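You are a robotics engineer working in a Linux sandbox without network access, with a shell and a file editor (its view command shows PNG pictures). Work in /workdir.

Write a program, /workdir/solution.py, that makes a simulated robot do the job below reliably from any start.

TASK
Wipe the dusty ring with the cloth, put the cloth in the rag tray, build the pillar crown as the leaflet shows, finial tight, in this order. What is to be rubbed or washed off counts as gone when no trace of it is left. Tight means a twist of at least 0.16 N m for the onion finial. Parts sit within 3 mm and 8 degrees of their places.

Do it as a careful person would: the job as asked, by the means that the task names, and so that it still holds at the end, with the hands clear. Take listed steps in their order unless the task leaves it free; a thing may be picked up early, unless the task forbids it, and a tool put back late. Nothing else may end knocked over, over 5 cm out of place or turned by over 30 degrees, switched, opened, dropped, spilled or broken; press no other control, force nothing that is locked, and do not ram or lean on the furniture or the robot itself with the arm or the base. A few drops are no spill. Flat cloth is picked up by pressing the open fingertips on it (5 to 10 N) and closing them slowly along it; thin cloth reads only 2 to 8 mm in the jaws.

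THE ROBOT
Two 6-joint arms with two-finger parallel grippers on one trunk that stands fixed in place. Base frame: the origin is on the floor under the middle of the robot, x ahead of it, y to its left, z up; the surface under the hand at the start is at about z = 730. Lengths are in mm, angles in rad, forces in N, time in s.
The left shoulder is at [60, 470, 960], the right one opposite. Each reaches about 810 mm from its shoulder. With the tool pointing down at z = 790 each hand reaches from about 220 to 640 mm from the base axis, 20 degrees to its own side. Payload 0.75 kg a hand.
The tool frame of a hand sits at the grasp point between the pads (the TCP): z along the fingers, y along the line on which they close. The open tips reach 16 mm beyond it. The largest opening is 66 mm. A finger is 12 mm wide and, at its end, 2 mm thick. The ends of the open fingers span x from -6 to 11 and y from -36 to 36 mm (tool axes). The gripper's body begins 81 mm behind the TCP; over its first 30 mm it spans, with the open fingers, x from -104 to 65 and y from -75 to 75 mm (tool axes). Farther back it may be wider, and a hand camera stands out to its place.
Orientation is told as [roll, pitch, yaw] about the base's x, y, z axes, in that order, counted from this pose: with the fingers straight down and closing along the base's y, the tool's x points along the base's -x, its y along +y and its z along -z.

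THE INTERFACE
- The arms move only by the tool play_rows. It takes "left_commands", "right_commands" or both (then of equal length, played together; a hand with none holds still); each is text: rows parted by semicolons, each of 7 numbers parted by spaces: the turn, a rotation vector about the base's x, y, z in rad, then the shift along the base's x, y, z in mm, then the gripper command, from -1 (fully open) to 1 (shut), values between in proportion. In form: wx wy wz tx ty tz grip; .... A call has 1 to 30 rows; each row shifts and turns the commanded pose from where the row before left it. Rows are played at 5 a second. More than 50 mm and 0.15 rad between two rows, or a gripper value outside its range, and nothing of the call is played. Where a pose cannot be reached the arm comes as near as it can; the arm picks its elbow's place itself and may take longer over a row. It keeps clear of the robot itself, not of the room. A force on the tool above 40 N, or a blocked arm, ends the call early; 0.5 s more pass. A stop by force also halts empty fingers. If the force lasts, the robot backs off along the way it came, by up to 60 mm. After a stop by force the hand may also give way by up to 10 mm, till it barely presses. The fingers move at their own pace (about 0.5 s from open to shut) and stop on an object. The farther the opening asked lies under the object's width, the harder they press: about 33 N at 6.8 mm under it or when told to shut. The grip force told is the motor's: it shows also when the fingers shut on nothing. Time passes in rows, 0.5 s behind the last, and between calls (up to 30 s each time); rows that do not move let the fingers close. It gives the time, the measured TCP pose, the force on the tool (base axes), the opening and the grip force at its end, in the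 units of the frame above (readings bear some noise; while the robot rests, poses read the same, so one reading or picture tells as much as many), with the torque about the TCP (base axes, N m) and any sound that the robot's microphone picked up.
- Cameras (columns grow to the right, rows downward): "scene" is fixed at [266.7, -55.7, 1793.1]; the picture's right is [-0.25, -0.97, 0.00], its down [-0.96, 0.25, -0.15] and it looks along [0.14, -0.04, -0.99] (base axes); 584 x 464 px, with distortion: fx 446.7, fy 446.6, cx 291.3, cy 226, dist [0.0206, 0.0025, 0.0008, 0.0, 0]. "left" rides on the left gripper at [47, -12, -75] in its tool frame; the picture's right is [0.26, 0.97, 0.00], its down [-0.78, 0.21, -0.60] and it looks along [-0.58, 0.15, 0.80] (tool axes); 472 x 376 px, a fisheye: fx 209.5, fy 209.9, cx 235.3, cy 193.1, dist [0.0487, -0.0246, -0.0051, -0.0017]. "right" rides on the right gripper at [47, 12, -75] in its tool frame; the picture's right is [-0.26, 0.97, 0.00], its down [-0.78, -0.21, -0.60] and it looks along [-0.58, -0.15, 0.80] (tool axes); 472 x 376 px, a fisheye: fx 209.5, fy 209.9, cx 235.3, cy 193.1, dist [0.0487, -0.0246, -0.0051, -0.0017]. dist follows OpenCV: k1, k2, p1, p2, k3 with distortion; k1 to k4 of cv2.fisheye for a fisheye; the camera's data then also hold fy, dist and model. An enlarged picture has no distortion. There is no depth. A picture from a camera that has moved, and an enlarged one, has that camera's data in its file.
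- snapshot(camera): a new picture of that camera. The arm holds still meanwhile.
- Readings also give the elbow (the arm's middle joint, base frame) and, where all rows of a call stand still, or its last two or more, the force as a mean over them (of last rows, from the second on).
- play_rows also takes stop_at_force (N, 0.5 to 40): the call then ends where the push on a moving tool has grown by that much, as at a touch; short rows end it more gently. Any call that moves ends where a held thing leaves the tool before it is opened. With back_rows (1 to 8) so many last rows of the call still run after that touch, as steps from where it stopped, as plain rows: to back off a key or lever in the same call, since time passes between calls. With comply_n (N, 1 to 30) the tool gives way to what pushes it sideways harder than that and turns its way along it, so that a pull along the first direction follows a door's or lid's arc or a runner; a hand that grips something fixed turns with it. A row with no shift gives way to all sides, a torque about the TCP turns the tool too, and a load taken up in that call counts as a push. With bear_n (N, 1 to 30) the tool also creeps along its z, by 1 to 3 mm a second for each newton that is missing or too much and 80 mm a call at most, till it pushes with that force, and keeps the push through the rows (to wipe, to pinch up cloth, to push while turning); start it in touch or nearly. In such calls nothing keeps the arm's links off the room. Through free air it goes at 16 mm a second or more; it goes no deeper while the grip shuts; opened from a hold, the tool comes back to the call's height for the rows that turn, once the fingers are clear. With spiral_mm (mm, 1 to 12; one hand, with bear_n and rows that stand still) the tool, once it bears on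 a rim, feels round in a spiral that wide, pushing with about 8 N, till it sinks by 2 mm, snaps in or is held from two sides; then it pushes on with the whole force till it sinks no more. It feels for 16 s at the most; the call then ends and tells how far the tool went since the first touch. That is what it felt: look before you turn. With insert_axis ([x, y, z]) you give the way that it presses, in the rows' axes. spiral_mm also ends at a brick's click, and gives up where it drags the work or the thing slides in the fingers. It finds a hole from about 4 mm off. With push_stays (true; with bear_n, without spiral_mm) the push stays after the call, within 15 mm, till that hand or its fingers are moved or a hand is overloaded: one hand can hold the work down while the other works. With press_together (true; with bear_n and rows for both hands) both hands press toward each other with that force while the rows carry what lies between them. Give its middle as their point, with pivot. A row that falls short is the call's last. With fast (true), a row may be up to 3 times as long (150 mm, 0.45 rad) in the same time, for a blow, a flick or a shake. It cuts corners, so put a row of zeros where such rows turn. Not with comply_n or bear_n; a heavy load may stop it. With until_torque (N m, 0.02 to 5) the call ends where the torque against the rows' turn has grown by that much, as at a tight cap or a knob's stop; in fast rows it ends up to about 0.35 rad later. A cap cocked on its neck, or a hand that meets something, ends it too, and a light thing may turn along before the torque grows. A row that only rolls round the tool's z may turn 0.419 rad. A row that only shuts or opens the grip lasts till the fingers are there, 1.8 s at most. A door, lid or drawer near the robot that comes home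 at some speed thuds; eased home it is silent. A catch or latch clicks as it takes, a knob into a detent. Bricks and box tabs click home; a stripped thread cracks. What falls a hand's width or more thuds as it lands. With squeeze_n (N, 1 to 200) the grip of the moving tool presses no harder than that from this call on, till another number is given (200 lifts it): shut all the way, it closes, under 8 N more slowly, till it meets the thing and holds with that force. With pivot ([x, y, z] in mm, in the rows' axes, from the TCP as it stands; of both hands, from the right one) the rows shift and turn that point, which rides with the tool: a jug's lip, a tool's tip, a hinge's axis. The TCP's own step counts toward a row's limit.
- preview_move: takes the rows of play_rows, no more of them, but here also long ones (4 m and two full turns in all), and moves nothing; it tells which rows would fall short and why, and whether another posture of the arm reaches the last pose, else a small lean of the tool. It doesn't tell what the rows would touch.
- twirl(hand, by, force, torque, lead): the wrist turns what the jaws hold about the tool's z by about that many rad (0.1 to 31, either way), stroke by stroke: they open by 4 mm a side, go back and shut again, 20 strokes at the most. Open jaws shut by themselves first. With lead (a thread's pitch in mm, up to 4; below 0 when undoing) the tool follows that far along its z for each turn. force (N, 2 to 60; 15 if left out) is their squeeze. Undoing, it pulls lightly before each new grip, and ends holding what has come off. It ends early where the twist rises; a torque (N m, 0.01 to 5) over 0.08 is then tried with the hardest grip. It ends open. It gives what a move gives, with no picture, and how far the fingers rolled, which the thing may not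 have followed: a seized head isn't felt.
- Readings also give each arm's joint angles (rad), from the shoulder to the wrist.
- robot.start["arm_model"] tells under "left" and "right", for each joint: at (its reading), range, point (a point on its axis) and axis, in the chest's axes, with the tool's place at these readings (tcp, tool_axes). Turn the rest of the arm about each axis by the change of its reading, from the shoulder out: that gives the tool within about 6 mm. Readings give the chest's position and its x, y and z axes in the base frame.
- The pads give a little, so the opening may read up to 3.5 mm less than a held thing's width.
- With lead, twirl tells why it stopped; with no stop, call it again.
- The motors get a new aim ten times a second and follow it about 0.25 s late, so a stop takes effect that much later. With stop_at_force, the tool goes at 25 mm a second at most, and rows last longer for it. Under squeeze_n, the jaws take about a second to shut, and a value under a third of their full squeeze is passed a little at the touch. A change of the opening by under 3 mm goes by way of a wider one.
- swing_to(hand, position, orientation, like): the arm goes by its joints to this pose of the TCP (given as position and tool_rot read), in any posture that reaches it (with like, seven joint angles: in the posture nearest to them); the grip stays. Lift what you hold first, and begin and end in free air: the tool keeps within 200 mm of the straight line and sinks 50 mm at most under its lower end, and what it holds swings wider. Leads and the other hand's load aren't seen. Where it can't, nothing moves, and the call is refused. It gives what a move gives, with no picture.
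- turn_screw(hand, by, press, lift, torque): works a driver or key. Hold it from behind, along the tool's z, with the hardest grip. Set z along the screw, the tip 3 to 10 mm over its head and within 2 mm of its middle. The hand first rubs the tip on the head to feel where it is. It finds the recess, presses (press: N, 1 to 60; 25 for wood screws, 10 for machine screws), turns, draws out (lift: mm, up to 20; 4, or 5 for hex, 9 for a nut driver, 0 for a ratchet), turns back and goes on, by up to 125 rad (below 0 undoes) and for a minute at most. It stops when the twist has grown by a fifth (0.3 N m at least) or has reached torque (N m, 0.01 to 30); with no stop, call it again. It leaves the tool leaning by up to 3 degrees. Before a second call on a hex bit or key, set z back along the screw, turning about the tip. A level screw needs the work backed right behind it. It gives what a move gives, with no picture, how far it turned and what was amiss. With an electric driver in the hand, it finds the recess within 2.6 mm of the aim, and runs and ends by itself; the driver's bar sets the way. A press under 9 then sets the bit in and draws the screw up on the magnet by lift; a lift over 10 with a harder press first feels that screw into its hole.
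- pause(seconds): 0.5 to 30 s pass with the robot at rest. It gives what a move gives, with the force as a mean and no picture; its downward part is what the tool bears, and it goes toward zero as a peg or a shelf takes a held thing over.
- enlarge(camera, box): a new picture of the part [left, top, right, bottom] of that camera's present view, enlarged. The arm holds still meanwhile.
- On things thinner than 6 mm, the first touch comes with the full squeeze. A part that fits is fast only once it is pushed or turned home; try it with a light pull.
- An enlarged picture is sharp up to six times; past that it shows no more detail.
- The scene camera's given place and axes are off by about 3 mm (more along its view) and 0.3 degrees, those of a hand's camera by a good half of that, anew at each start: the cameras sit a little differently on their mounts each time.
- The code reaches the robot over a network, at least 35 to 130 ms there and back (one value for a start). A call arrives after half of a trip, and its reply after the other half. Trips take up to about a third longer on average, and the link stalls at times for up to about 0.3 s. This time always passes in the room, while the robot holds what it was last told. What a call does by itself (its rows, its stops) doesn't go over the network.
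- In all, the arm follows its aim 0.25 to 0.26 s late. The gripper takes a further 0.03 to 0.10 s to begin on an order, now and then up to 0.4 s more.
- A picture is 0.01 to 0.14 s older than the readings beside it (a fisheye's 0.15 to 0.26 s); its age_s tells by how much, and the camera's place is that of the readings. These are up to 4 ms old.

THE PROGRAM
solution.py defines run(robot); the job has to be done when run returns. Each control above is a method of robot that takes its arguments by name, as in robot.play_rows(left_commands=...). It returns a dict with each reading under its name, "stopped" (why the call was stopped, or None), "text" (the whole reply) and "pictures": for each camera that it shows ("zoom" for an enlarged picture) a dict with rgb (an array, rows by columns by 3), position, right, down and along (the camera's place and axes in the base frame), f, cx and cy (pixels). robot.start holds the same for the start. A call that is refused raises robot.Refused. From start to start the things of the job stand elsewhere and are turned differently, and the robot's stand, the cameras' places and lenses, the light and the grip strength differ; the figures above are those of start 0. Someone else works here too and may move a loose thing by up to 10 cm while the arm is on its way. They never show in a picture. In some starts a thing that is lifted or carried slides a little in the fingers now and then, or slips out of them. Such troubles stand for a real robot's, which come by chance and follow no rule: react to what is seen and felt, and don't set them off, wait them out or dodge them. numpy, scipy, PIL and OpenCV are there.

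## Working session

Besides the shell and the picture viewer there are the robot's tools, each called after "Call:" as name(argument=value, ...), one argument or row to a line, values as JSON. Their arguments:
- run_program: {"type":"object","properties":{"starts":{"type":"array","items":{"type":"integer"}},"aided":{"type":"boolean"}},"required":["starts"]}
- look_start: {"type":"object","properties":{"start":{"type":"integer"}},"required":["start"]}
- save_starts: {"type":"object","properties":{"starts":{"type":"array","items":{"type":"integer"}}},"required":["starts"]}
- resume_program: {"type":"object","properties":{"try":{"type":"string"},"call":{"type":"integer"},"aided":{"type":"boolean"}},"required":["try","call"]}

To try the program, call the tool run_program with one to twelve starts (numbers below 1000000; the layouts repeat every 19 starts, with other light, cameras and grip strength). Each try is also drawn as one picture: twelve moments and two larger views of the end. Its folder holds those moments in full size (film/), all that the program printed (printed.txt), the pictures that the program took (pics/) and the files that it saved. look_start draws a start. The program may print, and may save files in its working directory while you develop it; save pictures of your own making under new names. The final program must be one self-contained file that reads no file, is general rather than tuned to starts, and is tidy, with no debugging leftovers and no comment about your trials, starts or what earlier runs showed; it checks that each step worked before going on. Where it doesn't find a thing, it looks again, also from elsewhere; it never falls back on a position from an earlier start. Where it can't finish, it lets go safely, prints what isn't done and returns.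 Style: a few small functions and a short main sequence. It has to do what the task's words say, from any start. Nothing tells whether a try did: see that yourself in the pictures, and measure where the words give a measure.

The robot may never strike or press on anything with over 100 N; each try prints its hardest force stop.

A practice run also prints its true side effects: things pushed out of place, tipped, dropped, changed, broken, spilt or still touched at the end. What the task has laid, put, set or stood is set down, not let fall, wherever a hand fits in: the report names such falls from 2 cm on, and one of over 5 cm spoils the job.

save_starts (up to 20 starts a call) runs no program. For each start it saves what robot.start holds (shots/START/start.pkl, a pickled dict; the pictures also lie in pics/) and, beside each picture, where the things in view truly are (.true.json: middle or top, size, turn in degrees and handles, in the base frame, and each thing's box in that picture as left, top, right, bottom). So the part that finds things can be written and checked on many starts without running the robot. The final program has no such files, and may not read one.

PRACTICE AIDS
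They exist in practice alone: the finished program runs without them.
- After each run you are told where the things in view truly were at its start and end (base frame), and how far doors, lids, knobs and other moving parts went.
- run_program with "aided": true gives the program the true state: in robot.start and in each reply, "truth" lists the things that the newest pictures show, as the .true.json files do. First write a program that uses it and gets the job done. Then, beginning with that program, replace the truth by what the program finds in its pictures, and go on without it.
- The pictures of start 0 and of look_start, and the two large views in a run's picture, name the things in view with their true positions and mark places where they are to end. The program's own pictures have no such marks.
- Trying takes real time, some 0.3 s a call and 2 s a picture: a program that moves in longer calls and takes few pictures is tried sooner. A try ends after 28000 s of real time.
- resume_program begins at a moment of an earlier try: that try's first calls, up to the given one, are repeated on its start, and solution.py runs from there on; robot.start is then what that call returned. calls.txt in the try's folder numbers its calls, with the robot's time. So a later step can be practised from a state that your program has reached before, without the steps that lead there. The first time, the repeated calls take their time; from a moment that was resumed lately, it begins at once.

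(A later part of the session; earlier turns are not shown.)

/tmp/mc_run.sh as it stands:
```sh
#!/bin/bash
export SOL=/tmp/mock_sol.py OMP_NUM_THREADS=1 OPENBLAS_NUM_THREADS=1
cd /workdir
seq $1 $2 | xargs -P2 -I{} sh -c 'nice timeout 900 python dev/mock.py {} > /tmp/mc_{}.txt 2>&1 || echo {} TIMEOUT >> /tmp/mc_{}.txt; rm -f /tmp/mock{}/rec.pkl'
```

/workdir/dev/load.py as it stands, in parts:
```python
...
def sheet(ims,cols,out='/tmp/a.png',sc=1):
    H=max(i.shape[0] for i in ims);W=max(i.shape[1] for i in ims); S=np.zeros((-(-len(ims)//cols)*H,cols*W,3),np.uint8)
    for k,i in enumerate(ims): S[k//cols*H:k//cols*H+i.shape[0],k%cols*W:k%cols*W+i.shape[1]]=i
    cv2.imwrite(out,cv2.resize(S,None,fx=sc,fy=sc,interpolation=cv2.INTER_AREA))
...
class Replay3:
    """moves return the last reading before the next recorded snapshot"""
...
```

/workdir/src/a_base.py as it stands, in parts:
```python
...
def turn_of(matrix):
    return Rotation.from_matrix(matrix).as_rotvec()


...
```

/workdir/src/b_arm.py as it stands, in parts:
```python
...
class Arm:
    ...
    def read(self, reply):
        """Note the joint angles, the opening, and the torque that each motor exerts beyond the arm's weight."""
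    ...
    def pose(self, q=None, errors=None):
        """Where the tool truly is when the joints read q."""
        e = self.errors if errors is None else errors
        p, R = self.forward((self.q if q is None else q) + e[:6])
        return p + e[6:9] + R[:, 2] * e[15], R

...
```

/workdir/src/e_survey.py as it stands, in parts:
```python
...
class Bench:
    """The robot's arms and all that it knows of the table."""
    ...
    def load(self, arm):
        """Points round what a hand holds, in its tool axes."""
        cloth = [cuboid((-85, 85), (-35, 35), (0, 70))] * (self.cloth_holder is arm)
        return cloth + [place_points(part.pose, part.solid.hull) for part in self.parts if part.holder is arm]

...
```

Call:
run_program(
  starts=[418,422,423,424,425,427,432,439,445,447,452,458],
)

```text
start 418: the program ran to its end; ended at 879 s after 374 calls; force stops 0; side effects: none; picture: runs/047_start418/film.png
truly, at the start (base frame, mm): cloth middle [552.0, -411.0, 741.0]; dusty ring middle [403.0, 56.0, 754.0], turned -9.0 degrees; rag tray top [383.0, -180.0, 746.0], turned -90.0 degrees; pillar plate middle [568.0, 40.0, 816.0], turned -23.0 degrees; brass band middle [362.0, -63.0, 750.0], turned -113.0 degrees; ribbed globe middle [467.0, 287.0, 764.0], turned -10.0 degrees; brass band middle [330.0, 9.0, 750.0], turned 115.0 degrees; bright ring middle [565.0, 178.0, 754.0], turned 52.0 degrees; onion finial middle [582.0, -251.0, 775.0], turned 90.0 degrees; green job board middle [463.0, 10.0, 736.0], turned -90.0 degrees; rag tray middle [383.0, -180.0, 754.0], turned -90.0 degrees
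truly, at the end (base frame, mm): cloth middle [385.0, -177.0, 763.0]; dusty ring middle [487.0, 192.0, 766.0], turned 84.0 degrees; rag tray top [383.0, -180.0, 746.0], turned -90.0 degrees; pillar plate middle [487.0, 192.0, 816.0], turned -41.0 degrees; brass band middle [486.0, 192.0, 786.0], turned -90.0 degrees; ribbed globe middle [486.0, 192.0, 816.0], turned 45.0 degrees; brass band middle [486.0, 192.0, 846.0], turned 167.0 degrees; bright ring middle [486.0, 192.0, 866.0], turned -131.0 degrees; onion finial middle [487.0, 192.0, 912.0], turned 129.0 degrees

start 422: the program ran to its end; ended at 951 s after 386 calls; force stops 0; side effects: none; picture: runs/047_start422/film.png
truly, at the start (base frame, mm): cloth middle [502.0, -311.0, 741.0]; dusty ring middle [431.0, 264.0, 754.0], turned -17.0 degrees; rag tray top [333.0, -80.0, 746.0], turned -90.0 degrees; pillar plate middle [503.0, 80.0, 816.0], turned -90.0 degrees; brass band middle [400.0, 136.0, 750.0], turned 57.0 degrees; ribbed globe middle [327.0, 145.0, 764.0], turned -154.0 degrees; brass band middle [561.0, 302.0, 750.0], turned 165.0 degrees; bright ring middle [347.0, 318.0, 754.0], turned -165.0 degrees; onion finial middle [563.0, -113.0, 775.0], turned -12.0 degrees; rag tray middle [333.0, -80.0, 754.0], turned -90.0 degrees; green job board middle [413.0, 110.0, 736.0], turned -90.0 degrees; leaflet middle [766.0, 132.0, 863.0], turned -92.0 degrees
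truly, at the end (base frame, mm): cloth middle [341.0, -82.0, 763.0]; dusty ring middle [444.0, 136.0, 766.0], turned 115.0 degrees; rag tray top [334.0, -80.0, 746.0], turned -90.0 degrees; pillar plate middle [443.0, 136.0, 816.0], turned -108.0 degrees; brass band middle [443.0, 137.0, 846.0], turned 7.0 degrees; ribbed globe middle [443.0, 137.0, 816.0], turned 7.0 degrees; brass band middle [444.0, 136.0, 786.0], turned 96.0 degrees; bright ring middle [443.0, 137.0, 866.0], turned 41.0 degrees; onion finial middle [443.0, 136.0, 912.0], turned -42.0 degrees

start 423: the program ran to its end; ended at 968 s after 401 calls; force stops 0; side effects: none; picture: runs/047_start423/film.png
truly, at the start (base frame, mm): cloth middle [552.0, -311.0, 741.0]; dusty ring middle [558.0, 65.0, 754.0], turned -15.0 degrees; rag tray top [451.0, -90.0, 746.0], turned -81.0 degrees; pillar plate middle [574.0, 216.0, 816.0], turned -95.0 degrees; brass band middle [303.0, 80.0, 750.0], turned -56.0 degrees; ribbed globe middle [404.0, 175.0, 764.0], turned -178.0 degrees; brass band middle [545.0, 338.0, 750.0], turned 72.0 degrees; bright ring middle [332.0, 272.0, 754.0], turned 61.0 degrees; onion finial middle [608.0, -55.0, 775.0], turned -97.0 degrees; rag tray middle [451.0, -90.0, 754.0], turned -81.0 degrees; green job board middle [457.0, 84.0, 736.0], turned -90.0 degrees
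truly, at the end (base frame, mm): cloth middle [465.0, -106.0, 762.0]; dusty ring middle [502.0, 240.0, 766.0], turned -2.0 degrees; rag tray top [451.0, -90.0, 746.0], turned -81.0 degrees; pillar plate middle [501.0, 240.0, 816.0], turned -120.0 degrees; brass band middle [502.0, 240.0, 786.0], turned 109.0 degrees; ribbed globe middle [501.0, 240.0, 816.0], turned 127.0 degrees; brass band middle [501.0, 241.0, 846.0], turned 157.0 degrees; bright ring middle [501.0, 240.0, 866.0], turned 173.0 degrees; onion finial middle [501.0, 240.0, 912.0], turned -109.0 degrees

start 424: the program ran to its end; ended at 897 s after 379 calls; force stops 0; side effects: none; picture: runs/047_start424/film.png
truly, at the start (base frame, mm): cloth middle [552.0, -311.0, 741.0]; dusty ring middle [462.0, 187.0, 754.0], turned -167.0 degrees; rag tray top [376.0, -89.0, 746.0], turned -90.0 degrees; pillar plate middle [570.0, 52.0, 816.0], turned -36.0 degrees; brass band middle [323.0, 294.0, 750.0], turned -84.0 degrees; ribbed globe middle [611.0, 271.0, 764.0], turned 51.0 degrees; brass band middle [559.0, 190.0, 750.0], turned -160.0 degrees; bright ring middle [371.0, 48.0, 754.0], turned 78.0 degrees; onion finial middle [588.0, -121.0, 775.0], turned -70.0 degrees; rag tray middle [376.0, -89.0, 754.0], turned -90.0 degrees; green job board middle [457.0, 101.0, 736.0], turned -90.0 degrees
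truly, at the end (base frame, mm): cloth middle [379.0, -89.0, 762.0]; dusty ring middle [451.0, 144.0, 766.0], turned 115.0 degrees; rag tray top [377.0, -89.0, 746.0], turned -90.0 degrees; pillar plate middle [451.0, 145.0, 816.0], turned -54.0 degrees; brass band middle [451.0, 145.0, 786.0], turned 108.0 degrees; ribbed globe middle [450.0, 146.0, 816.0], turned -20.0 degrees; brass band middle [450.0, 145.0, 846.0], turned -131.0 degrees; bright ring middle [450.0, 145.0, 866.0], turned -150.0 degrees; onion finial middle [451.0, 145.0, 912.0], turned -76.0 degrees

start 425: the program ran to its end; ended at 1066 s after 419 calls; force stops 0; side effects: none; picture: runs/047_start425/film.png
truly, at the start (base frame, mm): cloth middle [552.0, -411.0, 741.0]; dusty ring middle [436.0, 12.0, 754.0], turned 29.0 degrees; rag tray top [383.0, -180.0, 746.0], turned -90.0 degrees; pillar plate middle [554.0, -110.0, 816.0], turned -98.0 degrees; brass band middle [348.0, 161.0, 750.0], turned 152.0 degrees; ribbed globe middle [611.0, 95.0, 764.0], turned -55.0 degrees; brass band middle [457.0, 119.0, 750.0], turned 143.0 degrees; bright ring middle [546.0, 224.0, 754.0], turned -122.0 degrees; onion finial middle [349.0, -46.0, 775.0], turned 5.0 degrees; rag tray middle [383.0, -180.0, 754.0], turned -90.0 degrees; green job board middle [463.0, 10.0, 736.0], turned -90.0 degrees
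truly, at the end (base frame, mm): cloth middle [384.0, -176.0, 763.0]; dusty ring middle [423.0, 123.0, 766.0], turned 119.0 degrees; rag tray top [383.0, -180.0, 746.0], turned -90.0 degrees; pillar plate middle [422.0, 122.0, 816.0], turned -108.0 degrees; brass band middle [423.0, 122.0, 786.0], turned 71.0 degrees; ribbed globe middle [422.0, 122.0, 816.0], turned -112.0 degrees; brass band middle [422.0, 122.0, 846.0], turned 114.0 degrees; bright ring middle [422.0, 122.0, 866.0], turned 164.0 degrees; onion finial middle [422.0, 122.0, 912.0], turned -51.0 degrees

start 427: the program ran to its end; ended at 466 s after 209 calls; force stops 5, the hardest at 40 N; side effects: none; picture: runs/047_start427/film.png
truly, at the start (base frame, mm): cloth middle [552.0, -411.0, 741.0]; dusty ring middle [363.0, 237.0, 754.0], turned 70.0 degrees; rag tray top [366.0, -118.0, 746.0], turned -180.0 degrees; pillar plate middle [569.0, -79.0, 816.0], turned -114.0 degrees; brass band middle [642.0, 217.0, 750.0], turned -159.0 degrees; ribbed globe middle [488.0, 274.0, 764.0], turned -179.0 degrees; brass band middle [532.0, 65.0, 750.0], turned 177.0 degrees; bright ring middle [378.0, 107.0, 754.0], turned -24.0 degrees; onion finial middle [520.0, -221.0, 775.0], turned 159.0 degrees; green job board middle [457.0, 16.0, 736.0], turned -91.0 degrees
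truly, at the end (base frame, mm): cloth middle [365.0, -106.0, 762.0]; dusty ring middle [479.0, 86.0, 766.0], turned -63.0 degrees; rag tray top [366.0, -118.0, 746.0], turned -180.0 degrees; pillar plate middle [479.0, 87.0, 816.0], turned -107.0 degrees; brass band middle [693.0, 118.0, 748.0], turned 176.0 degrees; ribbed globe middle [488.0, 274.0, 764.0], turned -179.0 degrees; brass band middle [559.0, 165.0, 750.0], turned -163.0 degrees; bright ring middle [378.0, 107.0, 754.0], turned -24.0 degrees; onion finial middle [520.0, -221.0, 775.0], turned 159.0 degrees; green job board middle [457.0, 16.0, 736.0], turned -91.0 degrees; rag tray middle [366.0, -118.0, 754.0], turned -180.0 degrees
Gave up, as stopped in row 8 (left hand): the force on the tool passed its limit at 40 N (the readings are from after the stop); the commanded pose is now the measured one. Not done: fit the first band, fit the globe, fit the second band, fit the bright ring, screw on the finial.
The hands are not put away, as stopped in row 1 (left hand): the held thing left the tool; the commanded pose is now the measured one.

start 432: the program ran to its end; ended at 905 s after 367 calls; force stops 0; side effects: none; picture: runs/047_start432/film.png
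truly, at the start (base frame, mm): cloth middle [502.0, -261.0, 741.0]; dusty ring middle [470.0, 262.0, 754.0], turned 160.0 degrees; rag tray top [333.0, -30.0, 746.0], turned -90.0 degrees; pillar plate middle [473.0, 144.0, 816.0], turned 83.0 degrees; brass band middle [333.0, 110.0, 750.0], turned -20.0 degrees; ribbed globe middle [447.0, 425.0, 764.0], turned 32.0 degrees; brass band middle [342.0, 305.0, 750.0], turned -70.0 degrees; bright ring middle [549.0, 397.0, 754.0], turned 154.0 degrees; onion finial middle [592.0, 229.0, 775.0], turned -90.0 degrees; rag tray middle [333.0, -30.0, 754.0], turned -90.0 degrees; green job board middle [413.0, 160.0, 736.0], turned -90.0 degrees
truly, at the end (base frame, mm): cloth middle [335.0, -26.0, 758.0]; dusty ring middle [451.0, 148.0, 766.0], turned -60.0 degrees; rag tray top [333.0, -30.0, 746.0], turned -90.0 degrees; pillar plate middle [450.0, 148.0, 816.0], turned 72.0 degrees; ribbed globe middle [450.0, 148.0, 816.0], turned 32.0 degrees; bright ring middle [450.0, 148.0, 866.0], turned -41.0 degrees; onion finial middle [450.0, 148.0, 912.0], turned -175.0 degrees

start 439: the program ran to its end; ended at 1033 s after 422 calls; force stops 0; side effects: none; picture: runs/047_start439/film.png
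truly, at the start (base frame, mm): cloth middle [502.0, -261.0, 741.0]; dusty ring middle [395.0, 283.0, 754.0], turned 12.0 degrees; rag tray top [333.0, -30.0, 746.0], turned -90.0 degrees; pillar plate middle [525.0, 112.0, 816.0], turned 100.0 degrees; brass band middle [383.0, 99.0, 750.0], turned 84.0 degrees; ribbed globe middle [345.0, 380.0, 764.0], turned 90.0 degrees; brass band middle [484.0, 214.0, 750.0], turned -87.0 degrees; bright ring middle [448.0, 449.0, 751.0], turned 141.0 degrees; onion finial middle [481.0, -30.0, 775.0], turned 111.0 degrees; rag tray middle [333.0, -30.0, 754.0], turned -90.0 degrees; green job board middle [413.0, 160.0, 736.0], turned -90.0 degrees
truly, at the end (base frame, mm): cloth middle [331.0, -23.0, 762.0]; dusty ring middle [463.0, 141.0, 766.0], turned -65.0 degrees; rag tray top [333.0, -30.0, 746.0], turned -90.0 degrees; pillar plate middle [463.0, 141.0, 816.0], turned 94.0 degrees; brass band middle [463.0, 141.0, 786.0], turned -153.0 degrees; ribbed globe middle [462.0, 141.0, 816.0], turned -11.0 degrees; brass band middle [462.0, 141.0, 846.0], turned 37.0 degrees; bright ring middle [462.0, 141.0, 866.0], turned 119.0 degrees; onion finial middle [463.0, 141.0, 912.0], turned 175.0 degrees

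start 445: the program ran to its end; ended at 1017 s after 397 calls; force stops 0; side effects: none; picture: runs/047_start445/film.png
truly, at the start (base frame, mm): cloth middle [552.0, -261.0, 741.0]; dusty ring middle [368.0, 187.0, 754.0], turned 60.0 degrees; rag tray top [365.0, 45.0, 746.0], turned 88.0 degrees; pillar plate middle [554.0, 134.0, 816.0], turned -143.0 degrees; brass band middle [574.0, 276.0, 750.0], turned -102.0 degrees; ribbed globe middle [330.0, 283.0, 764.0], turned 112.0 degrees; brass band middle [394.0, 363.0, 750.0], turned 112.0 degrees; bright ring middle [529.0, 389.0, 754.0], turned -159.0 degrees; onion finial middle [512.0, -89.0, 775.0], turned 0.0 degrees; rag tray middle [365.0, 45.0, 754.0], turned 88.0 degrees; green job board middle [455.0, 155.0, 736.0], turned -90.0 degrees
truly, at the end (base frame, mm): cloth middle [373.0, 29.0, 762.0]; dusty ring middle [522.0, 214.0, 766.0], turned 115.0 degrees; rag tray top [365.0, 44.0, 746.0], turned 88.0 degrees; pillar plate middle [522.0, 215.0, 816.0], turned -168.0 degrees; brass band middle [522.0, 215.0, 846.0], turned -150.0 degrees; ribbed globe middle [522.0, 215.0, 816.0], turned 5.0 degrees; bright ring middle [522.0, 215.0, 866.0], turned 1.0 degrees; onion finial middle [522.0, 215.0, 912.0], turned 174.0 degrees

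start 447: the program ran to its end; ended at 1132 s after 448 calls; force stops 0; side effects: none; picture: runs/047_start447/film.png
truly, at the start (base frame, mm): cloth middle [502.0, -411.0, 741.0]; dusty ring middle [285.0, 28.0, 754.0], turned -132.0 degrees; rag tray top [333.0, -180.0, 746.0], turned -90.0 degrees; pillar plate middle [546.0, -89.0, 816.0], turned 102.0 degrees; brass band middle [571.0, 100.0, 750.0], turned 55.0 degrees; ribbed globe middle [381.0, -12.0, 764.0], turned -132.0 degrees; brass band middle [430.0, 282.0, 750.0], turned 115.0 degrees; bright ring middle [384.0, 177.0, 754.0], turned -91.0 degrees; onion finial middle [539.0, -227.0, 775.0], turned -54.0 degrees; green job board middle [413.0, 10.0, 736.0], turned -90.0 degrees; rag tray middle [333.0, -180.0, 754.0], turned -90.0 degrees
truly, at the end (base frame, mm): cloth middle [334.0, -183.0, 763.0]; dusty ring middle [414.0, 96.0, 766.0], turned -120.0 degrees; rag tray top [333.0, -180.0, 746.0], turned -90.0 degrees; pillar plate middle [414.0, 96.0, 816.0], turned 63.0 degrees; ribbed globe middle [413.0, 96.0, 816.0], turned 156.0 degrees; brass band middle [413.0, 96.0, 846.0], turned 112.0 degrees; bright ring middle [413.0, 96.0, 866.0], turned 156.0 degrees; onion finial middle [414.0, 96.0, 912.0], turned -36.0 degrees

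start 452: the program ran to its end; ended at 1058 s after 455 calls; force stops 0; side effects: none; picture: runs/047_start452/film.png
truly, at the start (base frame, mm): cloth middle [552.0, -311.0, 741.0]; dusty ring middle [392.0, 95.0, 754.0], turned 81.0 degrees; rag tray top [383.0, -80.0, 746.0], turned -90.0 degrees; pillar plate middle [580.0, 73.0, 816.0], turned -154.0 degrees; brass band middle [300.0, 145.0, 750.0], turned 117.0 degrees; ribbed globe middle [576.0, 292.0, 764.0], turned -103.0 degrees; brass band middle [477.0, 200.0, 750.0], turned -23.0 degrees; bright ring middle [339.0, 273.0, 754.0], turned 116.0 degrees; onion finial middle [598.0, -187.0, 771.0], turned -48.0 degrees; rag tray middle [383.0, -80.0, 754.0], turned -90.0 degrees; green job board middle [463.0, 110.0, 736.0], turned -90.0 degrees
truly, at the end (base frame, mm): cloth middle [401.0, -84.0, 764.0]; dusty ring middle [463.0, 134.0, 766.0], turned 50.0 degrees; rag tray top [384.0, -80.0, 746.0], turned -90.0 degrees; pillar plate middle [462.0, 134.0, 816.0], turned -164.0 degrees; brass band middle [462.0, 135.0, 846.0], turned -136.0 degrees; ribbed globe middle [462.0, 135.0, 816.0], turned -175.0 degrees; brass band middle [463.0, 134.0, 786.0], turned -148.0 degrees; bright ring middle [462.0, 134.0, 866.0], turned 55.0 degrees; onion finial middle [462.0, 134.0, 912.0], turned -53.0 degrees

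start 458: the program ran to its end; ended at 937 s after 376 calls; force stops 0; side effects: none; picture: runs/047_start458/film.png
truly, at the start (base frame, mm): cloth middle [502.0, -261.0, 741.0]; dusty ring middle [395.0, 283.0, 754.0], turned 12.0 degrees; rag tray top [333.0, -30.0, 746.0], turned -90.0 degrees; pillar plate middle [525.0, 112.0, 816.0], turned 100.0 degrees; brass band middle [383.0, 99.0, 750.0], turned 84.0 degrees; ribbed globe middle [345.0, 380.0, 764.0], turned 91.0 degrees; brass band middle [484.0, 214.0, 750.0], turned -87.0 degrees; bright ring middle [448.0, 449.0, 751.0], turned 141.0 degrees; onion finial middle [481.0, -30.0, 775.0], turned 111.0 degrees; rag tray middle [333.0, -30.0, 754.0], turned -90.0 degrees; green job board middle [413.0, 160.0, 736.0], turned -90.0 degrees
truly, at the end (base frame, mm): cloth middle [332.0, -28.0, 762.0]; dusty ring middle [463.0, 149.0, 766.0], turned -65.0 degrees; rag tray top [333.0, -30.0, 746.0], turned -90.0 degrees; pillar plate middle [462.0, 149.0, 816.0], turned 83.0 degrees; brass band middle [462.0, 150.0, 786.0], turned -163.0 degrees; ribbed globe middle [461.0, 149.0, 816.0], turned -29.0 degrees; brass band middle [461.0, 149.0, 846.0], turned 26.0 degrees; bright ring middle [461.0, 149.0, 866.0], turned 95.0 degrees; onion finial middle [462.0, 149.0, 912.0], turned 126.0 degrees
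```

```bash
cd /workdir; sed -n '135,209p' runs/047_start427/calls.txt | cut -c1-110 | awk '{printf "%s | ", $0} NR%3==0{print ""}'; ls runs/047_start427/pics | tail -80 | grep png | tr '\n' ' '; cat /tmp/mc_1*.txt | cut -c1-200
```

```text
135 345.0 s snapshot | 136 345.5 s enlarge | 137 346.5 s enlarge | 
138 348.8 s play_rows | 139 350.5 s play_rows | 140 352.1 s play_rows | 
141 353.6 s play_rows | 142 356.0 s play_rows | 143 358.9 s play_rows | 
144 361.3 s play_rows | 145 362.4 s play_rows | 146 364.4 s play_rows | 
147 371.2 s play_rows | 148 371.3 s snapshot | 149 373.1 s play_rows | 
150 373.1 s snapshot | 151 373.3 s enlarge | 152 375.4 s play_rows | 
153 377.1 s play_rows | 154 378.9 s play_rows | 155 378.9 s snapshot | 
156 379.2 s enlarge | 157 383.2 s play_rows | 158 383.3 s snapshot | 
159 383.5 s enlarge | 160 385.4 s enlarge | 161 387.0 s play_rows | 
162 388.6 s play_rows | 163 390.1 s play_rows | 164 391.7 s play_rows | 
165 394.1 s play_rows | 166 396.7 s play_rows | 167 397.6 s play_rows | 
168 400.0 s play_rows | 169 403.4 s play_rows | 170 405.7 s play_rows | 
171 406.7 s play_rows | 172 407.6 s play_rows | 173 408.6 s play_rows | 
174 413.5 s play_rows | 175 415.5 s play_rows | 176 416.5 s play_rows | 
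177 417.4 s play_rows | 178 418.4 s play_rows | 179 419.3 s play_rows | 
180 420.8 s play_rows | 181 422.6 s play_rows | 182 423.6 s play_rows | 
183 424.6 s play_rows | 184 425.5 s play_rows | 185 426.5 s play_rows | 
186 427.9 s play_rows | 187 429.6 s play_rows | 188 430.6 s play_rows | 
189 431.5 s play_rows | 190 432.5 s play_rows | 191 433.4 s play_rows | 
192 434.8 s play_rows | 193 436.8 s play_rows | 194 437.8 s play_rows | 
195 438.7 s play_rows | 196 439.7 s play_rows | 197 440.6 s play_rows | 
198 442.0 s play_rows | 199 444.0 s play_rows | 200 445.0 s play_rows | 
201 445.9 s play_rows | 202 446.9 s play_rows | 203 447.8 s play_rows | 
204 449.2 s play_rows | 205 451.8 s play_rows | 206 454.4 s play_rows | 
207 463.3 s play_rows | 208 464.9 s play_rows | 209 465.8 s play_rows | 
063_left.png 064_zoom.png 069_left.png 070_zoom.png 072_left.png 073_zoom.png 083_right.png 092_right.png 097_left.png 099_left.png 100_zoom.png 105_left.png 106_zoom.png 112_right.png 115_right.png 119_right.png 124_left.png 125_zoom.png 126_zoom.png 132_left.png 133_zoom.png 134_zoom.png 140_left.png 141_zoom.png 142_zoom.png 148_left.png 149_zoom.png 150_zoom.png 158_right.png 161_left.png 162_zoom.png 163_zoom.png 176_left.png 178_left.png 179_zoom.png 183_left.png 184_zoom.png 186_left.png 187_zoom.png 188_zoom.png cat: '/tmp/mc_1*.txt': No such file or directory
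```

View /workdir/runs/047_start427/film.png

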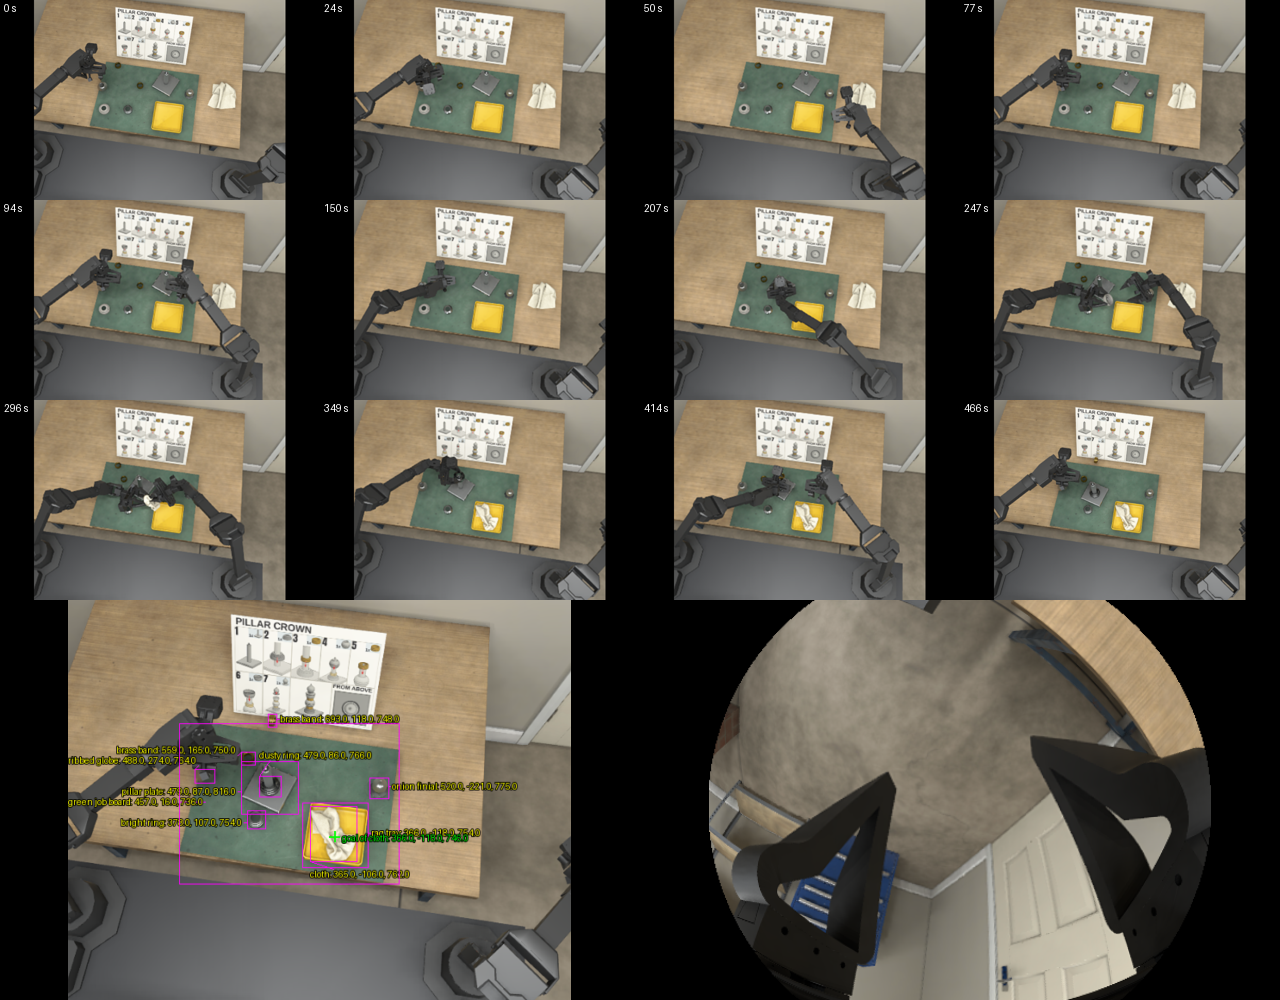

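```bash
cd /workdir; ls /tmp/mc_* ; ps aux | grep mock | head -3; ls runs/047_start427 runs/047_start427/film; cat runs/047_start427/printed.txt | head; python - <<'E'
import cv2,numpy as np
exec(open('/workdir/dev/load.py').read())
d='runs/047_start427/'
ims=[cv2.imread(d+'pics/'+f+'.png') for f in '178_left 179_zoom 183_left 184_zoom 186_left 187_zoom 188_zoom'.split()]
f=cv2.imread(d+'film/10_414s.png'); print(f.shape); ims.append(cv2.resize(f[120:310,170:410],(472,376),interpolation=cv2.INTER_CUBIC))
sheet(ims,4)
E
```

```text
/tmp/mc_run.sh
agent    12073  0.0  0.0   4320  2632 ?        S    05:55   0:00 grep mock
runs/047_start427:
calls.txt
film
film.png
pics
printed.txt
solution.py

runs/047_start427/film:
00_0s.png
01_24s.png
02_50s.png
03_77s.png
04_94s.png
05_150s.png
06_207s.png
07_247s.png
08_296s.png
09_349s.png
10_414s.png
11_466s.png
Gave up, as stopped in row 8 (left hand): the force on the tool passed its limit at 40 N (the readings are from after the stop); the commanded pose is now the measured one. Not done: fit the first band, fit the globe, fit the second band, fit the bright ring, screw on the finial.
The hands are not put away, as stopped in row 1 (left hand): the held thing left the tool; the commanded pose is now the measured one.
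(400, 640, 3)
```

View /tmp/a.png

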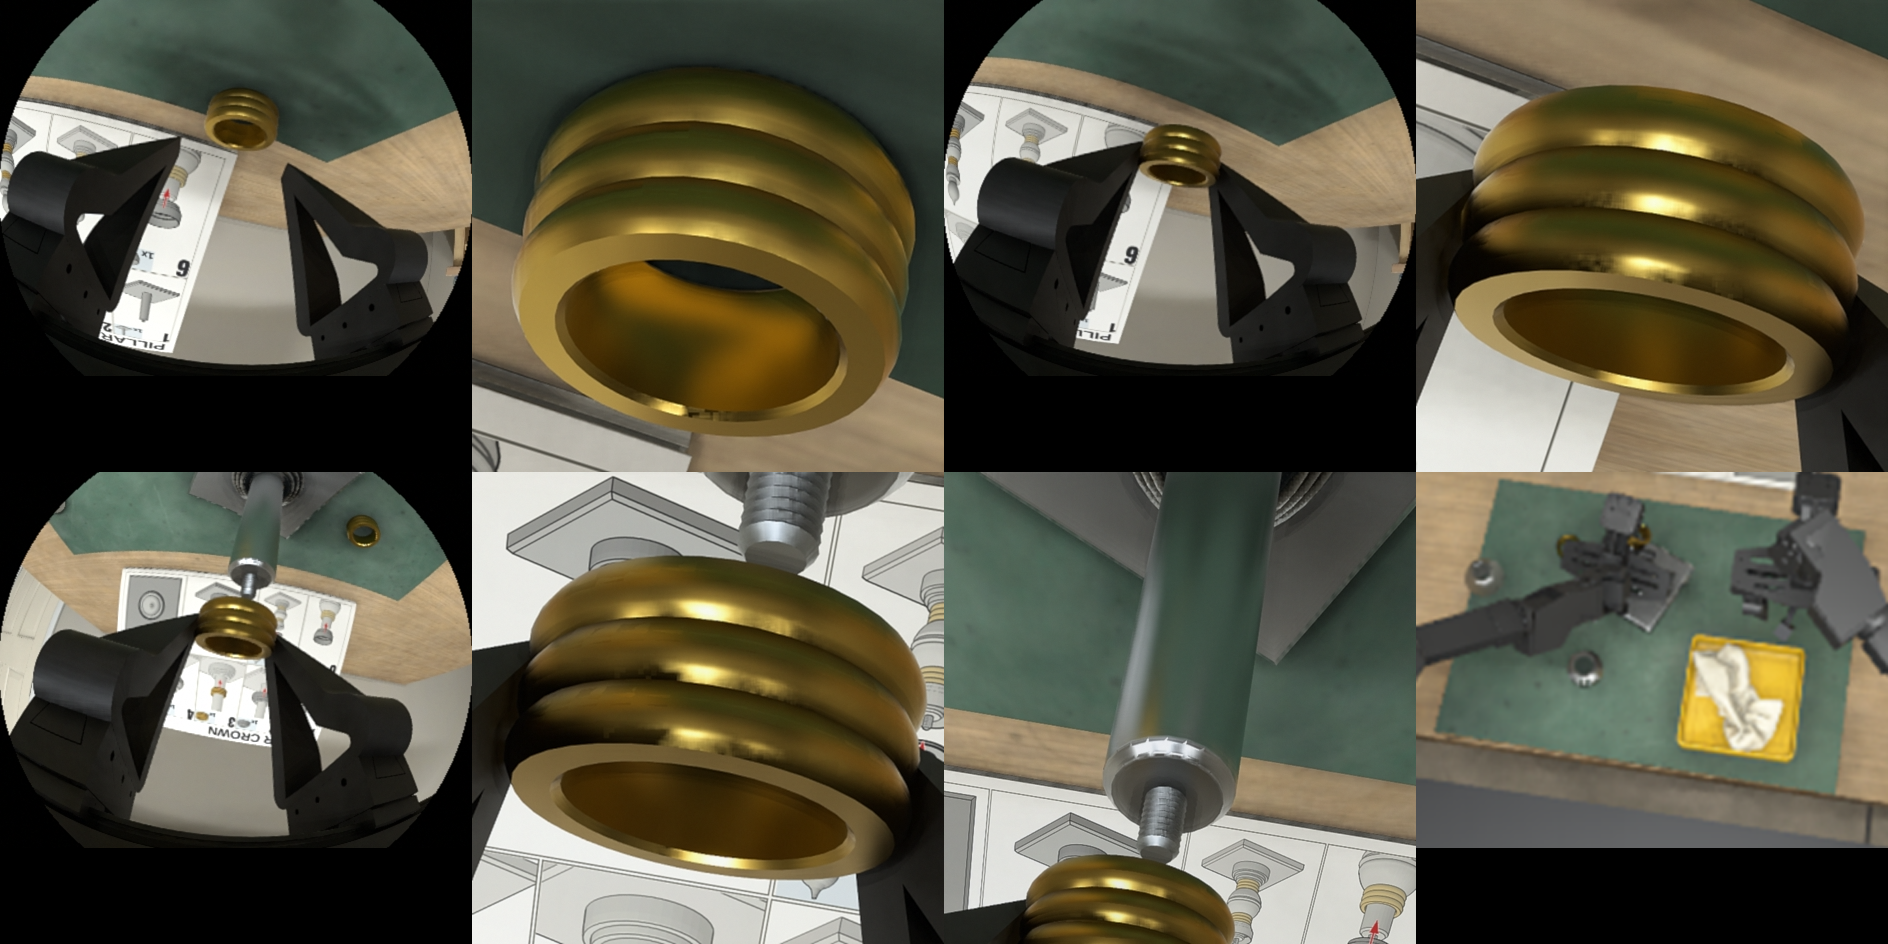

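```bash
cd /workdir; cat > /tmp/th.py <<'E'
import glob,re,sys
for d in sorted(glob.glob('runs/04[36]_*')+glob.glob('runs/04[89]_*')):
    L=open(d+'/log.txt').read().split('\n'); name=None
    for i,l in enumerate(L):
        if ' thread ' in l: name=l.split('thread ')[1]; j=i
        if ' seat ' in l:
            mv=L[i-2]; m=re.search(r'err \[([^\]]*)\].*E \[([^\]]*)\]',mv)
            sp=any('spiral' in x for x in L[j:i])
            if m and 'move' in mv:
                e=[float(x) for x in m.group(1).split()]
                if max(map(abs,e))>3.5 or sp: print(d[5:].ljust(13),name.ljust(12),'spiral' if sp else '      ','err',e,'E',m.group(2),'| press',re.search(r'went \[([^\]]*)\]',L[i-1]).group(1))
E
python /tmp/th.py; which setsid nohup xargs; grep -n -B14 -A3 " seat " runs/046_start414/log.txt | sed -n '19,36p' | cut -c1-190
```

```text
043_start44   first band   spiral err [0.4, -0.6, 3.7] E  0.5  4.4  0.1  0.  -0.4  0.  | press   0.4   0.1 -10.7
043_start44   bright ring  spiral err [0.4, -0.4, 4.0] E -0.4  5.2  2.6  0.1 -0.5  0.1 | press  0.2 -0.  -1.2
043_start50   globe        spiral err [-0.3, 0.8, -2.3] E  0.1  2.5  1.9  0.1 -0.3  0.1 | press  1.6 -0.8 -5.5
043_start55   globe        spiral err [-0.5, 0.6, -4.9] E  0.5  2.4  1.6  0.1 -0.3  0.1 | press  1.2 -0.9 -4. 
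043_start59   globe        spiral err [-0.2, -0.0, -0.2] E -1.1  3.1  1.8 -0.1 -0.4 -0.1 | press  1.3 -0.7 -8.8
043_start66   globe               err [0.6, 0.3, 4.8] E  0.1  2.2  1.9  0.1 -0.4  0.1 | press   1.3  -1.2 -13.5
043_start72   globe        spiral err [0.5, -0.1, -1.2] E  0.4  3.2  2.1 -0.  -0.4 -0.  | press  0.8 -0.1 -6.7
046_start402  globe        spiral err [-0.5, 0.4, 1.3] E  0.2  2.9  0.7 -0.1 -0.3 -0.1 | press   1.   -1.4 -10.3
046_start407  globe        spiral err [-0.2, 0.3, 1.0] E -0.6  2.3  1.7 -0.1 -0.4 -0.1 | press  1.3 -0.7 -9.6
046_start409  globe        spiral err [0.2, 0.1, 2.7] E -0.4  2.6  2.2 -0.  -0.4 -0.  | press  0.9 -0.8 -9.4
046_start411  globe        spiral err [11.0, -6.4, 58.8] E  0.8 17.   7.4 -0.  -0.5  0.  | press  -9.8   7.1 -62.7
046_start412  globe        spiral err [-0.1, -0.1, 1.0] E -0.3  2.9  1.8 -0.  -0.4 -0.  | press  1.4 -0.5 -9.7
046_start414  first band   spiral err [0.4, -0.7, 2.0] E  0.7  4.5  0.7  0.1 -0.4  0.1 | press  0.4 -0.2 -9.7
046_start414  globe        spiral err [0.1, -0.2, -0.3] E -0.3  2.8  2.2 -0.  -0.4 -0.1 | press  0.5 -0.7 -9.6
046_start416  globe        spiral err [-0.5, 0.0, -1.3] E  0.3  2.2  1.5  0.1 -0.3  0.  | press  0.9 -0.7 -7.3
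/bin/nohup
/bin/xargs
--
76- 131   304      zoom q0.50 [586.7  80.1 900.4] moved [-0.6  1.3  0.7] lean [ 0.3 -0.6] 
77- 131   304     fit r30h149 q0.32 [587.3  80.4 742.1] moved [-1.4  1.4  0.1] lean [-0.  -0.1] 
78- 132   304      zoom q0.42 [587.1  80.3 743.9] moved [-0.2 -0.1  1.8] lean [0.1 0.1] 
79- 133   309     move l [583.6  84.8 920.7] err [1.4 2.5 2.8] calls 1 E [ 0.  -4.3  1.4  0.1 -0.4  0.1] w 34.8
80- 134   310     move l [583.6  84.8 916.7] err [ 1.9  1.8 -1. ] calls 1 E [0.2 2.3 0.8 0.1 0.1 0.1] w 34.8
81- 135   312     move l [583.6  84.8 911.7] err [ 0.1 -1.4 -0.1] calls 1 E [ 0.5  2.7  2.2  0.1 -0.4  0. ] w 34.8
82- 136   314     move l [583.6  84.8 907.6] err [ 0.3 -1.  -1.2] calls 1 E [-0.2  2.7  1.8  0.  -0.4  0. ] w 34.8
83- 137   316     press 5 {} went [ 1.2  0.  -8.2] E [ 0.3  4.3  2.6  0.1 -0.5 -0. ] w 34.9 []
84- 138   322     STOP stopped in row 9 (left hand): it sank and bears again, or is held from two sides; the commanded pose is now the measured one
85- 138   322     TEXT the left tool went since the first touch: [-1.0, 1.0, -14.3]
86- 139   322     press 6 {'spiral_mm': 4} went [ -1.1   0.9 -14.7] E [0.  0.3 0.3 0.  0.2 0.1] w 34.9 []
87- 140   325     press 11 {} went [  2.   -1.6 -10.1] E [ 0.6  4.   2.2  0.  -0.4  0.1] w 34.9 []
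88- 141   328     move l [586.1  83.1 807.4] err [ 0.4 -0.7  2. ] calls 1 E [ 0.7  4.5  0.7  0.1 -0.4  0.1] w 34.9
89- 142   330     press 7 {} went [ 0.4 -0.2 -9.7] E [ 0.4  5.3  0.3  0.1 -0.4  0.1] w 34.9 []
90: 142   330     seat 0.278193168356097
91- 144   334     move l [585.1  83.8 825.6] err [ 0.6 -1.6  4.2] calls 1 E [-0.  -5.  -0.7 -0.   0.4 -0. ] w 54.9
92- 144   334 fit globewhich: no setsid in (/usr/local/sbin:/usr/local/bin:/usr/sbin:/usr/bin:/sbin:/bin)
```

```bash
cd /workdir; (nohup /tmp/mc_run.sh 1002 1070 >/dev/null 2>&1 &); sed -n '/thread globe/,/fit second/p' runs/046_start411/log.txt | cut -c1-170;  sed -n '/thread globe/,/fit second/p' runs/046_start402/log.txt | cut -c1-170; python - <<'E'
exec(open('/workdir/dev/load.py').read())
d='runs/046_start411'; st,log=pickle.load(open(d+'/rec.pkl','rb')); R=Replay3(d); b=Bench(R); a=b.left
L=open(d+'/log.txt').read().split('\n'); i=next(i for i,l in enumerate(L) if 'thread globe' in l); n0=int(L[i].split()[0]); n1=int(next(l for l in L[i:] if ' seat ' in l).split()[0])
R0=None
for n in range(n0,n1):
    if log[n][0]=='play_rows':
        a.read(log[n][2]); p,Rr=a.pose()
        if R0 is None: R0=Rr
        print(n+1,p,np.degrees(turn_of(Rr@R0.T)@Rr),log[n][2]['left_wrist_force'],a.width,{k:v for k,v in log[n][1].items() if 'comm' not in k})
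E
```

```text
 149   325   thread globe
 151   331     fit r28h44 q0.26 [575.3  67.9 903.7] moved [ 1.  -0.8 -0.8] lean [-0.6  0.1] 
 152   331      zoom q0.37 [574.2  68.8 904.4] moved [-1.1  0.9  0.7] lean [ 0.5 -0.8] 
 152   331     fit r30h149 q0.41 [575.1  67.  742.7] moved [-0.4  0.5  0.7] lean [0.2 0.1] 
 153   331      zoom q0.39 [575.5  68.3 746.4] moved [0.4 1.3 3.7] lean [-0.4 -0. ] 
 154   336     move l [571.5  69.9 931.6] err [ 0.5 -1.3 -2.5] calls 1 E [-0.3 -3.9  1.3  0.1 -0.4  0. ] w 52.8
 155   337     move l [571.6  69.9 925.1] err [0.2 0.7 3.4] calls 1 E [-0.2 -4.1  1.2  0.1 -0.3  0.1] w 52.8
 156   339     move l [571.6  69.9 921.1] err [ 0.   1.3 -0.2] calls 1 E [ 0.1  2.2  1.3 -0.  -0.1 -0. ] w 52.8
 157   340     move l [571.6  69.9 916.8] err [-1.4 -0.2 -2.9] calls 1 E [ 0.1  1.6 -2.3 -0.1  0.4 -0. ] w 52.8
 158   343     press 5 {} went [ 3.3 -2.2 -8.3] E [ 0.1  3.2  1.2  0.1 -0.5  0.1] w 52.8 []
 159   345     STOP stopped in row 7 (left hand): it sank and bears again, or is held from two sides; the commanded pose is now the measured one
 159   345     TEXT the left tool went since the first touch: [-0.2, 0.6, -5.3]
 160   346     press 6 {'spiral_mm': 4} went [-0.6  0.5 -5.6] E [-0.1 -0.3 -0.9  0.   0.4  0. ] w 52.8 []
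 161   348     press 11 {} went [ 3.3 -1.9 -0.6] E [-0.   5.   2.3  0.  -0.6  0. ] w 52.8 []
 162   351     move l [576.3  66.1 834.5] err [11.  -6.4 58.8] calls 1 E [ 0.8 17.   7.4 -0.  -0.5  0. ] w 51.8
 163   353     press 7 {} went [ -9.8   7.1 -62.7] E [ 0.1  3.6  2.   0.  -0.3  0. ] w 51.0 []
 163   353     seat 4.1559550814226895
 165   357     move l [575.7  68.4 889.5] err [0.  0.7 0.3] calls 1 E [-0.  -4.4 -2.4 -0.1  0.3 -0.1] w 65.9
 165   357 fit second band
 161   383   thread globe
 163   389     fit r28h44 q0.26 [521.   -4.5 901.9] moved [ 0.7 -0.5 -0.6] lean [-0.8 -1.1] 
 164   389      zoom q0.37 [520.2  -3.8 902.4] moved [-0.8  0.7  0.5] lean [ 0.2 -0.9] 
 164   389     fit r30h149 q0.34 [521.3  -8.6 742.4] moved [ 1.4 -1.7  0.4] lean [-0.  -0.1] 
 165   389      zoom q0.44 [522.   -8.9 744.2] moved [ 0.7 -0.2  1.8] lean [-0.2  0.2] 
 166   394     move l [518.7  -6.8 934.4] err [-1.6  0.8 -5.5] calls 1 E [ 0.3  2.4 -0.4 -0.  -0.2 -0. ] w 52.8
 167   396     move l [518.7  -6.8 924.9] err [-0.6 -0.6 -1.8] calls 1 E [-0.2  2.4  1.6 -0.  -0.5 -0. ] w 52.8
 168   397     move l [518.8  -6.8 919.2] err [ 0.5 -0.2 -1.6] calls 1 E [-0.   2.7  1.8 -0.1 -0.4 -0. ] w 52.8
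 169   400     press 5 {} went [ 0.5 -0.6 -6.8] E [-0.2  4.   2.1  0.1 -0.6  0. ] w 52.8 []
 170   403     STOP stopped in row 9 (left hand): it sank and bears again, or is held from two sides; the commanded pose is now the measured one
 170   403     TEXT the left tool went since the first touch: [-0.7, 0.4, -16.0]
 171   404     press 6 {'spiral_mm': 4} went [ -0.7   0.5 -16.1] E [-0.   1.3  1.1 -0.1 -0.3 -0.1] w 52.8 []
 172   406     press 11 {} went [ 1.4 -2.  -9.6] E [ 0.   4.4  2.2  0.  -0.4  0. ] w 52.8 []
 173   409     move l [520.5  -9.2 837.3] err [-0.5  0.4  1.3] calls 1 E [ 0.2  2.9  0.7 -0.1 -0.3 -0.1] w 52.8
 174   411     press 7 {} went [  1.   -1.4 -10.3] E [ 0.1  4.7  1.6  0.  -0.6  0. ] w 52.8 []
 174   411     seat -0.9633402673499631
 176   415     move l [519.2  -9.6 882.6] err [ 1.5 -1.2  2.5] calls 1 E [-0.2 -5.  -2.5  0.   0.4  0. ] w 65.8
 176   415 fit second band
150 [567.1  56.  925.1] [0. 0. 0.] [3.5, -2.6, 4.6] 52.8 {}
154 [566.8  54.3 921.4] [ 0.38 -1.13  0.94] [19.6, -14.3, -1.7] 52.8 {}
155 [566.6  56.3 920.8] [ 0.43 -1.11  0.89] [17.8, -14.5, -2.9] 52.8 {}
156 [566.1  56.7 913.2] [ 0.29 -1.54  0.87] [-1.0, 0.9, 3.5] 52.8 {}
157 [564.7  55.3 906.3] [ 0.47 -0.79  0.82] [-16.3, 14.6, -0.9] 52.8 {}
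158 [567.6  52.8 898.1] [ 0.21 -1.59  0.68] [1.3, -0.2, 7.8] 52.8 {'bear_n': 5, 'insert_axis': [0, 0, -1]}
159 [567.   53.2 892.5] [ 0.23 -1.51  0.64] [-4.8, 3.9, -1.0] 52.8 {'bear_n': 6, 'insert_axis': [0, 0, -1], 'spiral_mm': 4}
160 [566.9  53.3 892.5] [ 0.27 -1.44  0.63] [-4.4, 2.5, -0.8] 52.8 {}
161 [569.8  51.  892. ] [-0.09 -3.31  0.39] [-0.1, 0.5, 13.2] 52.8 {'bear_n': 11, 'insert_axis': [0, 0, -1]}
162 [579.4  43.2 886. ] [-1.52 -9.22  1.09] [-7.9, 7.1, 30.9] 51.8 {}
163 [569.2  51.1 823. ] [ 0.21 -3.88  0.97] [3.0, -2.8, 6.1] 51.0 {'bear_n': 7, 'insert_axis': [0, 0, -1]}
```

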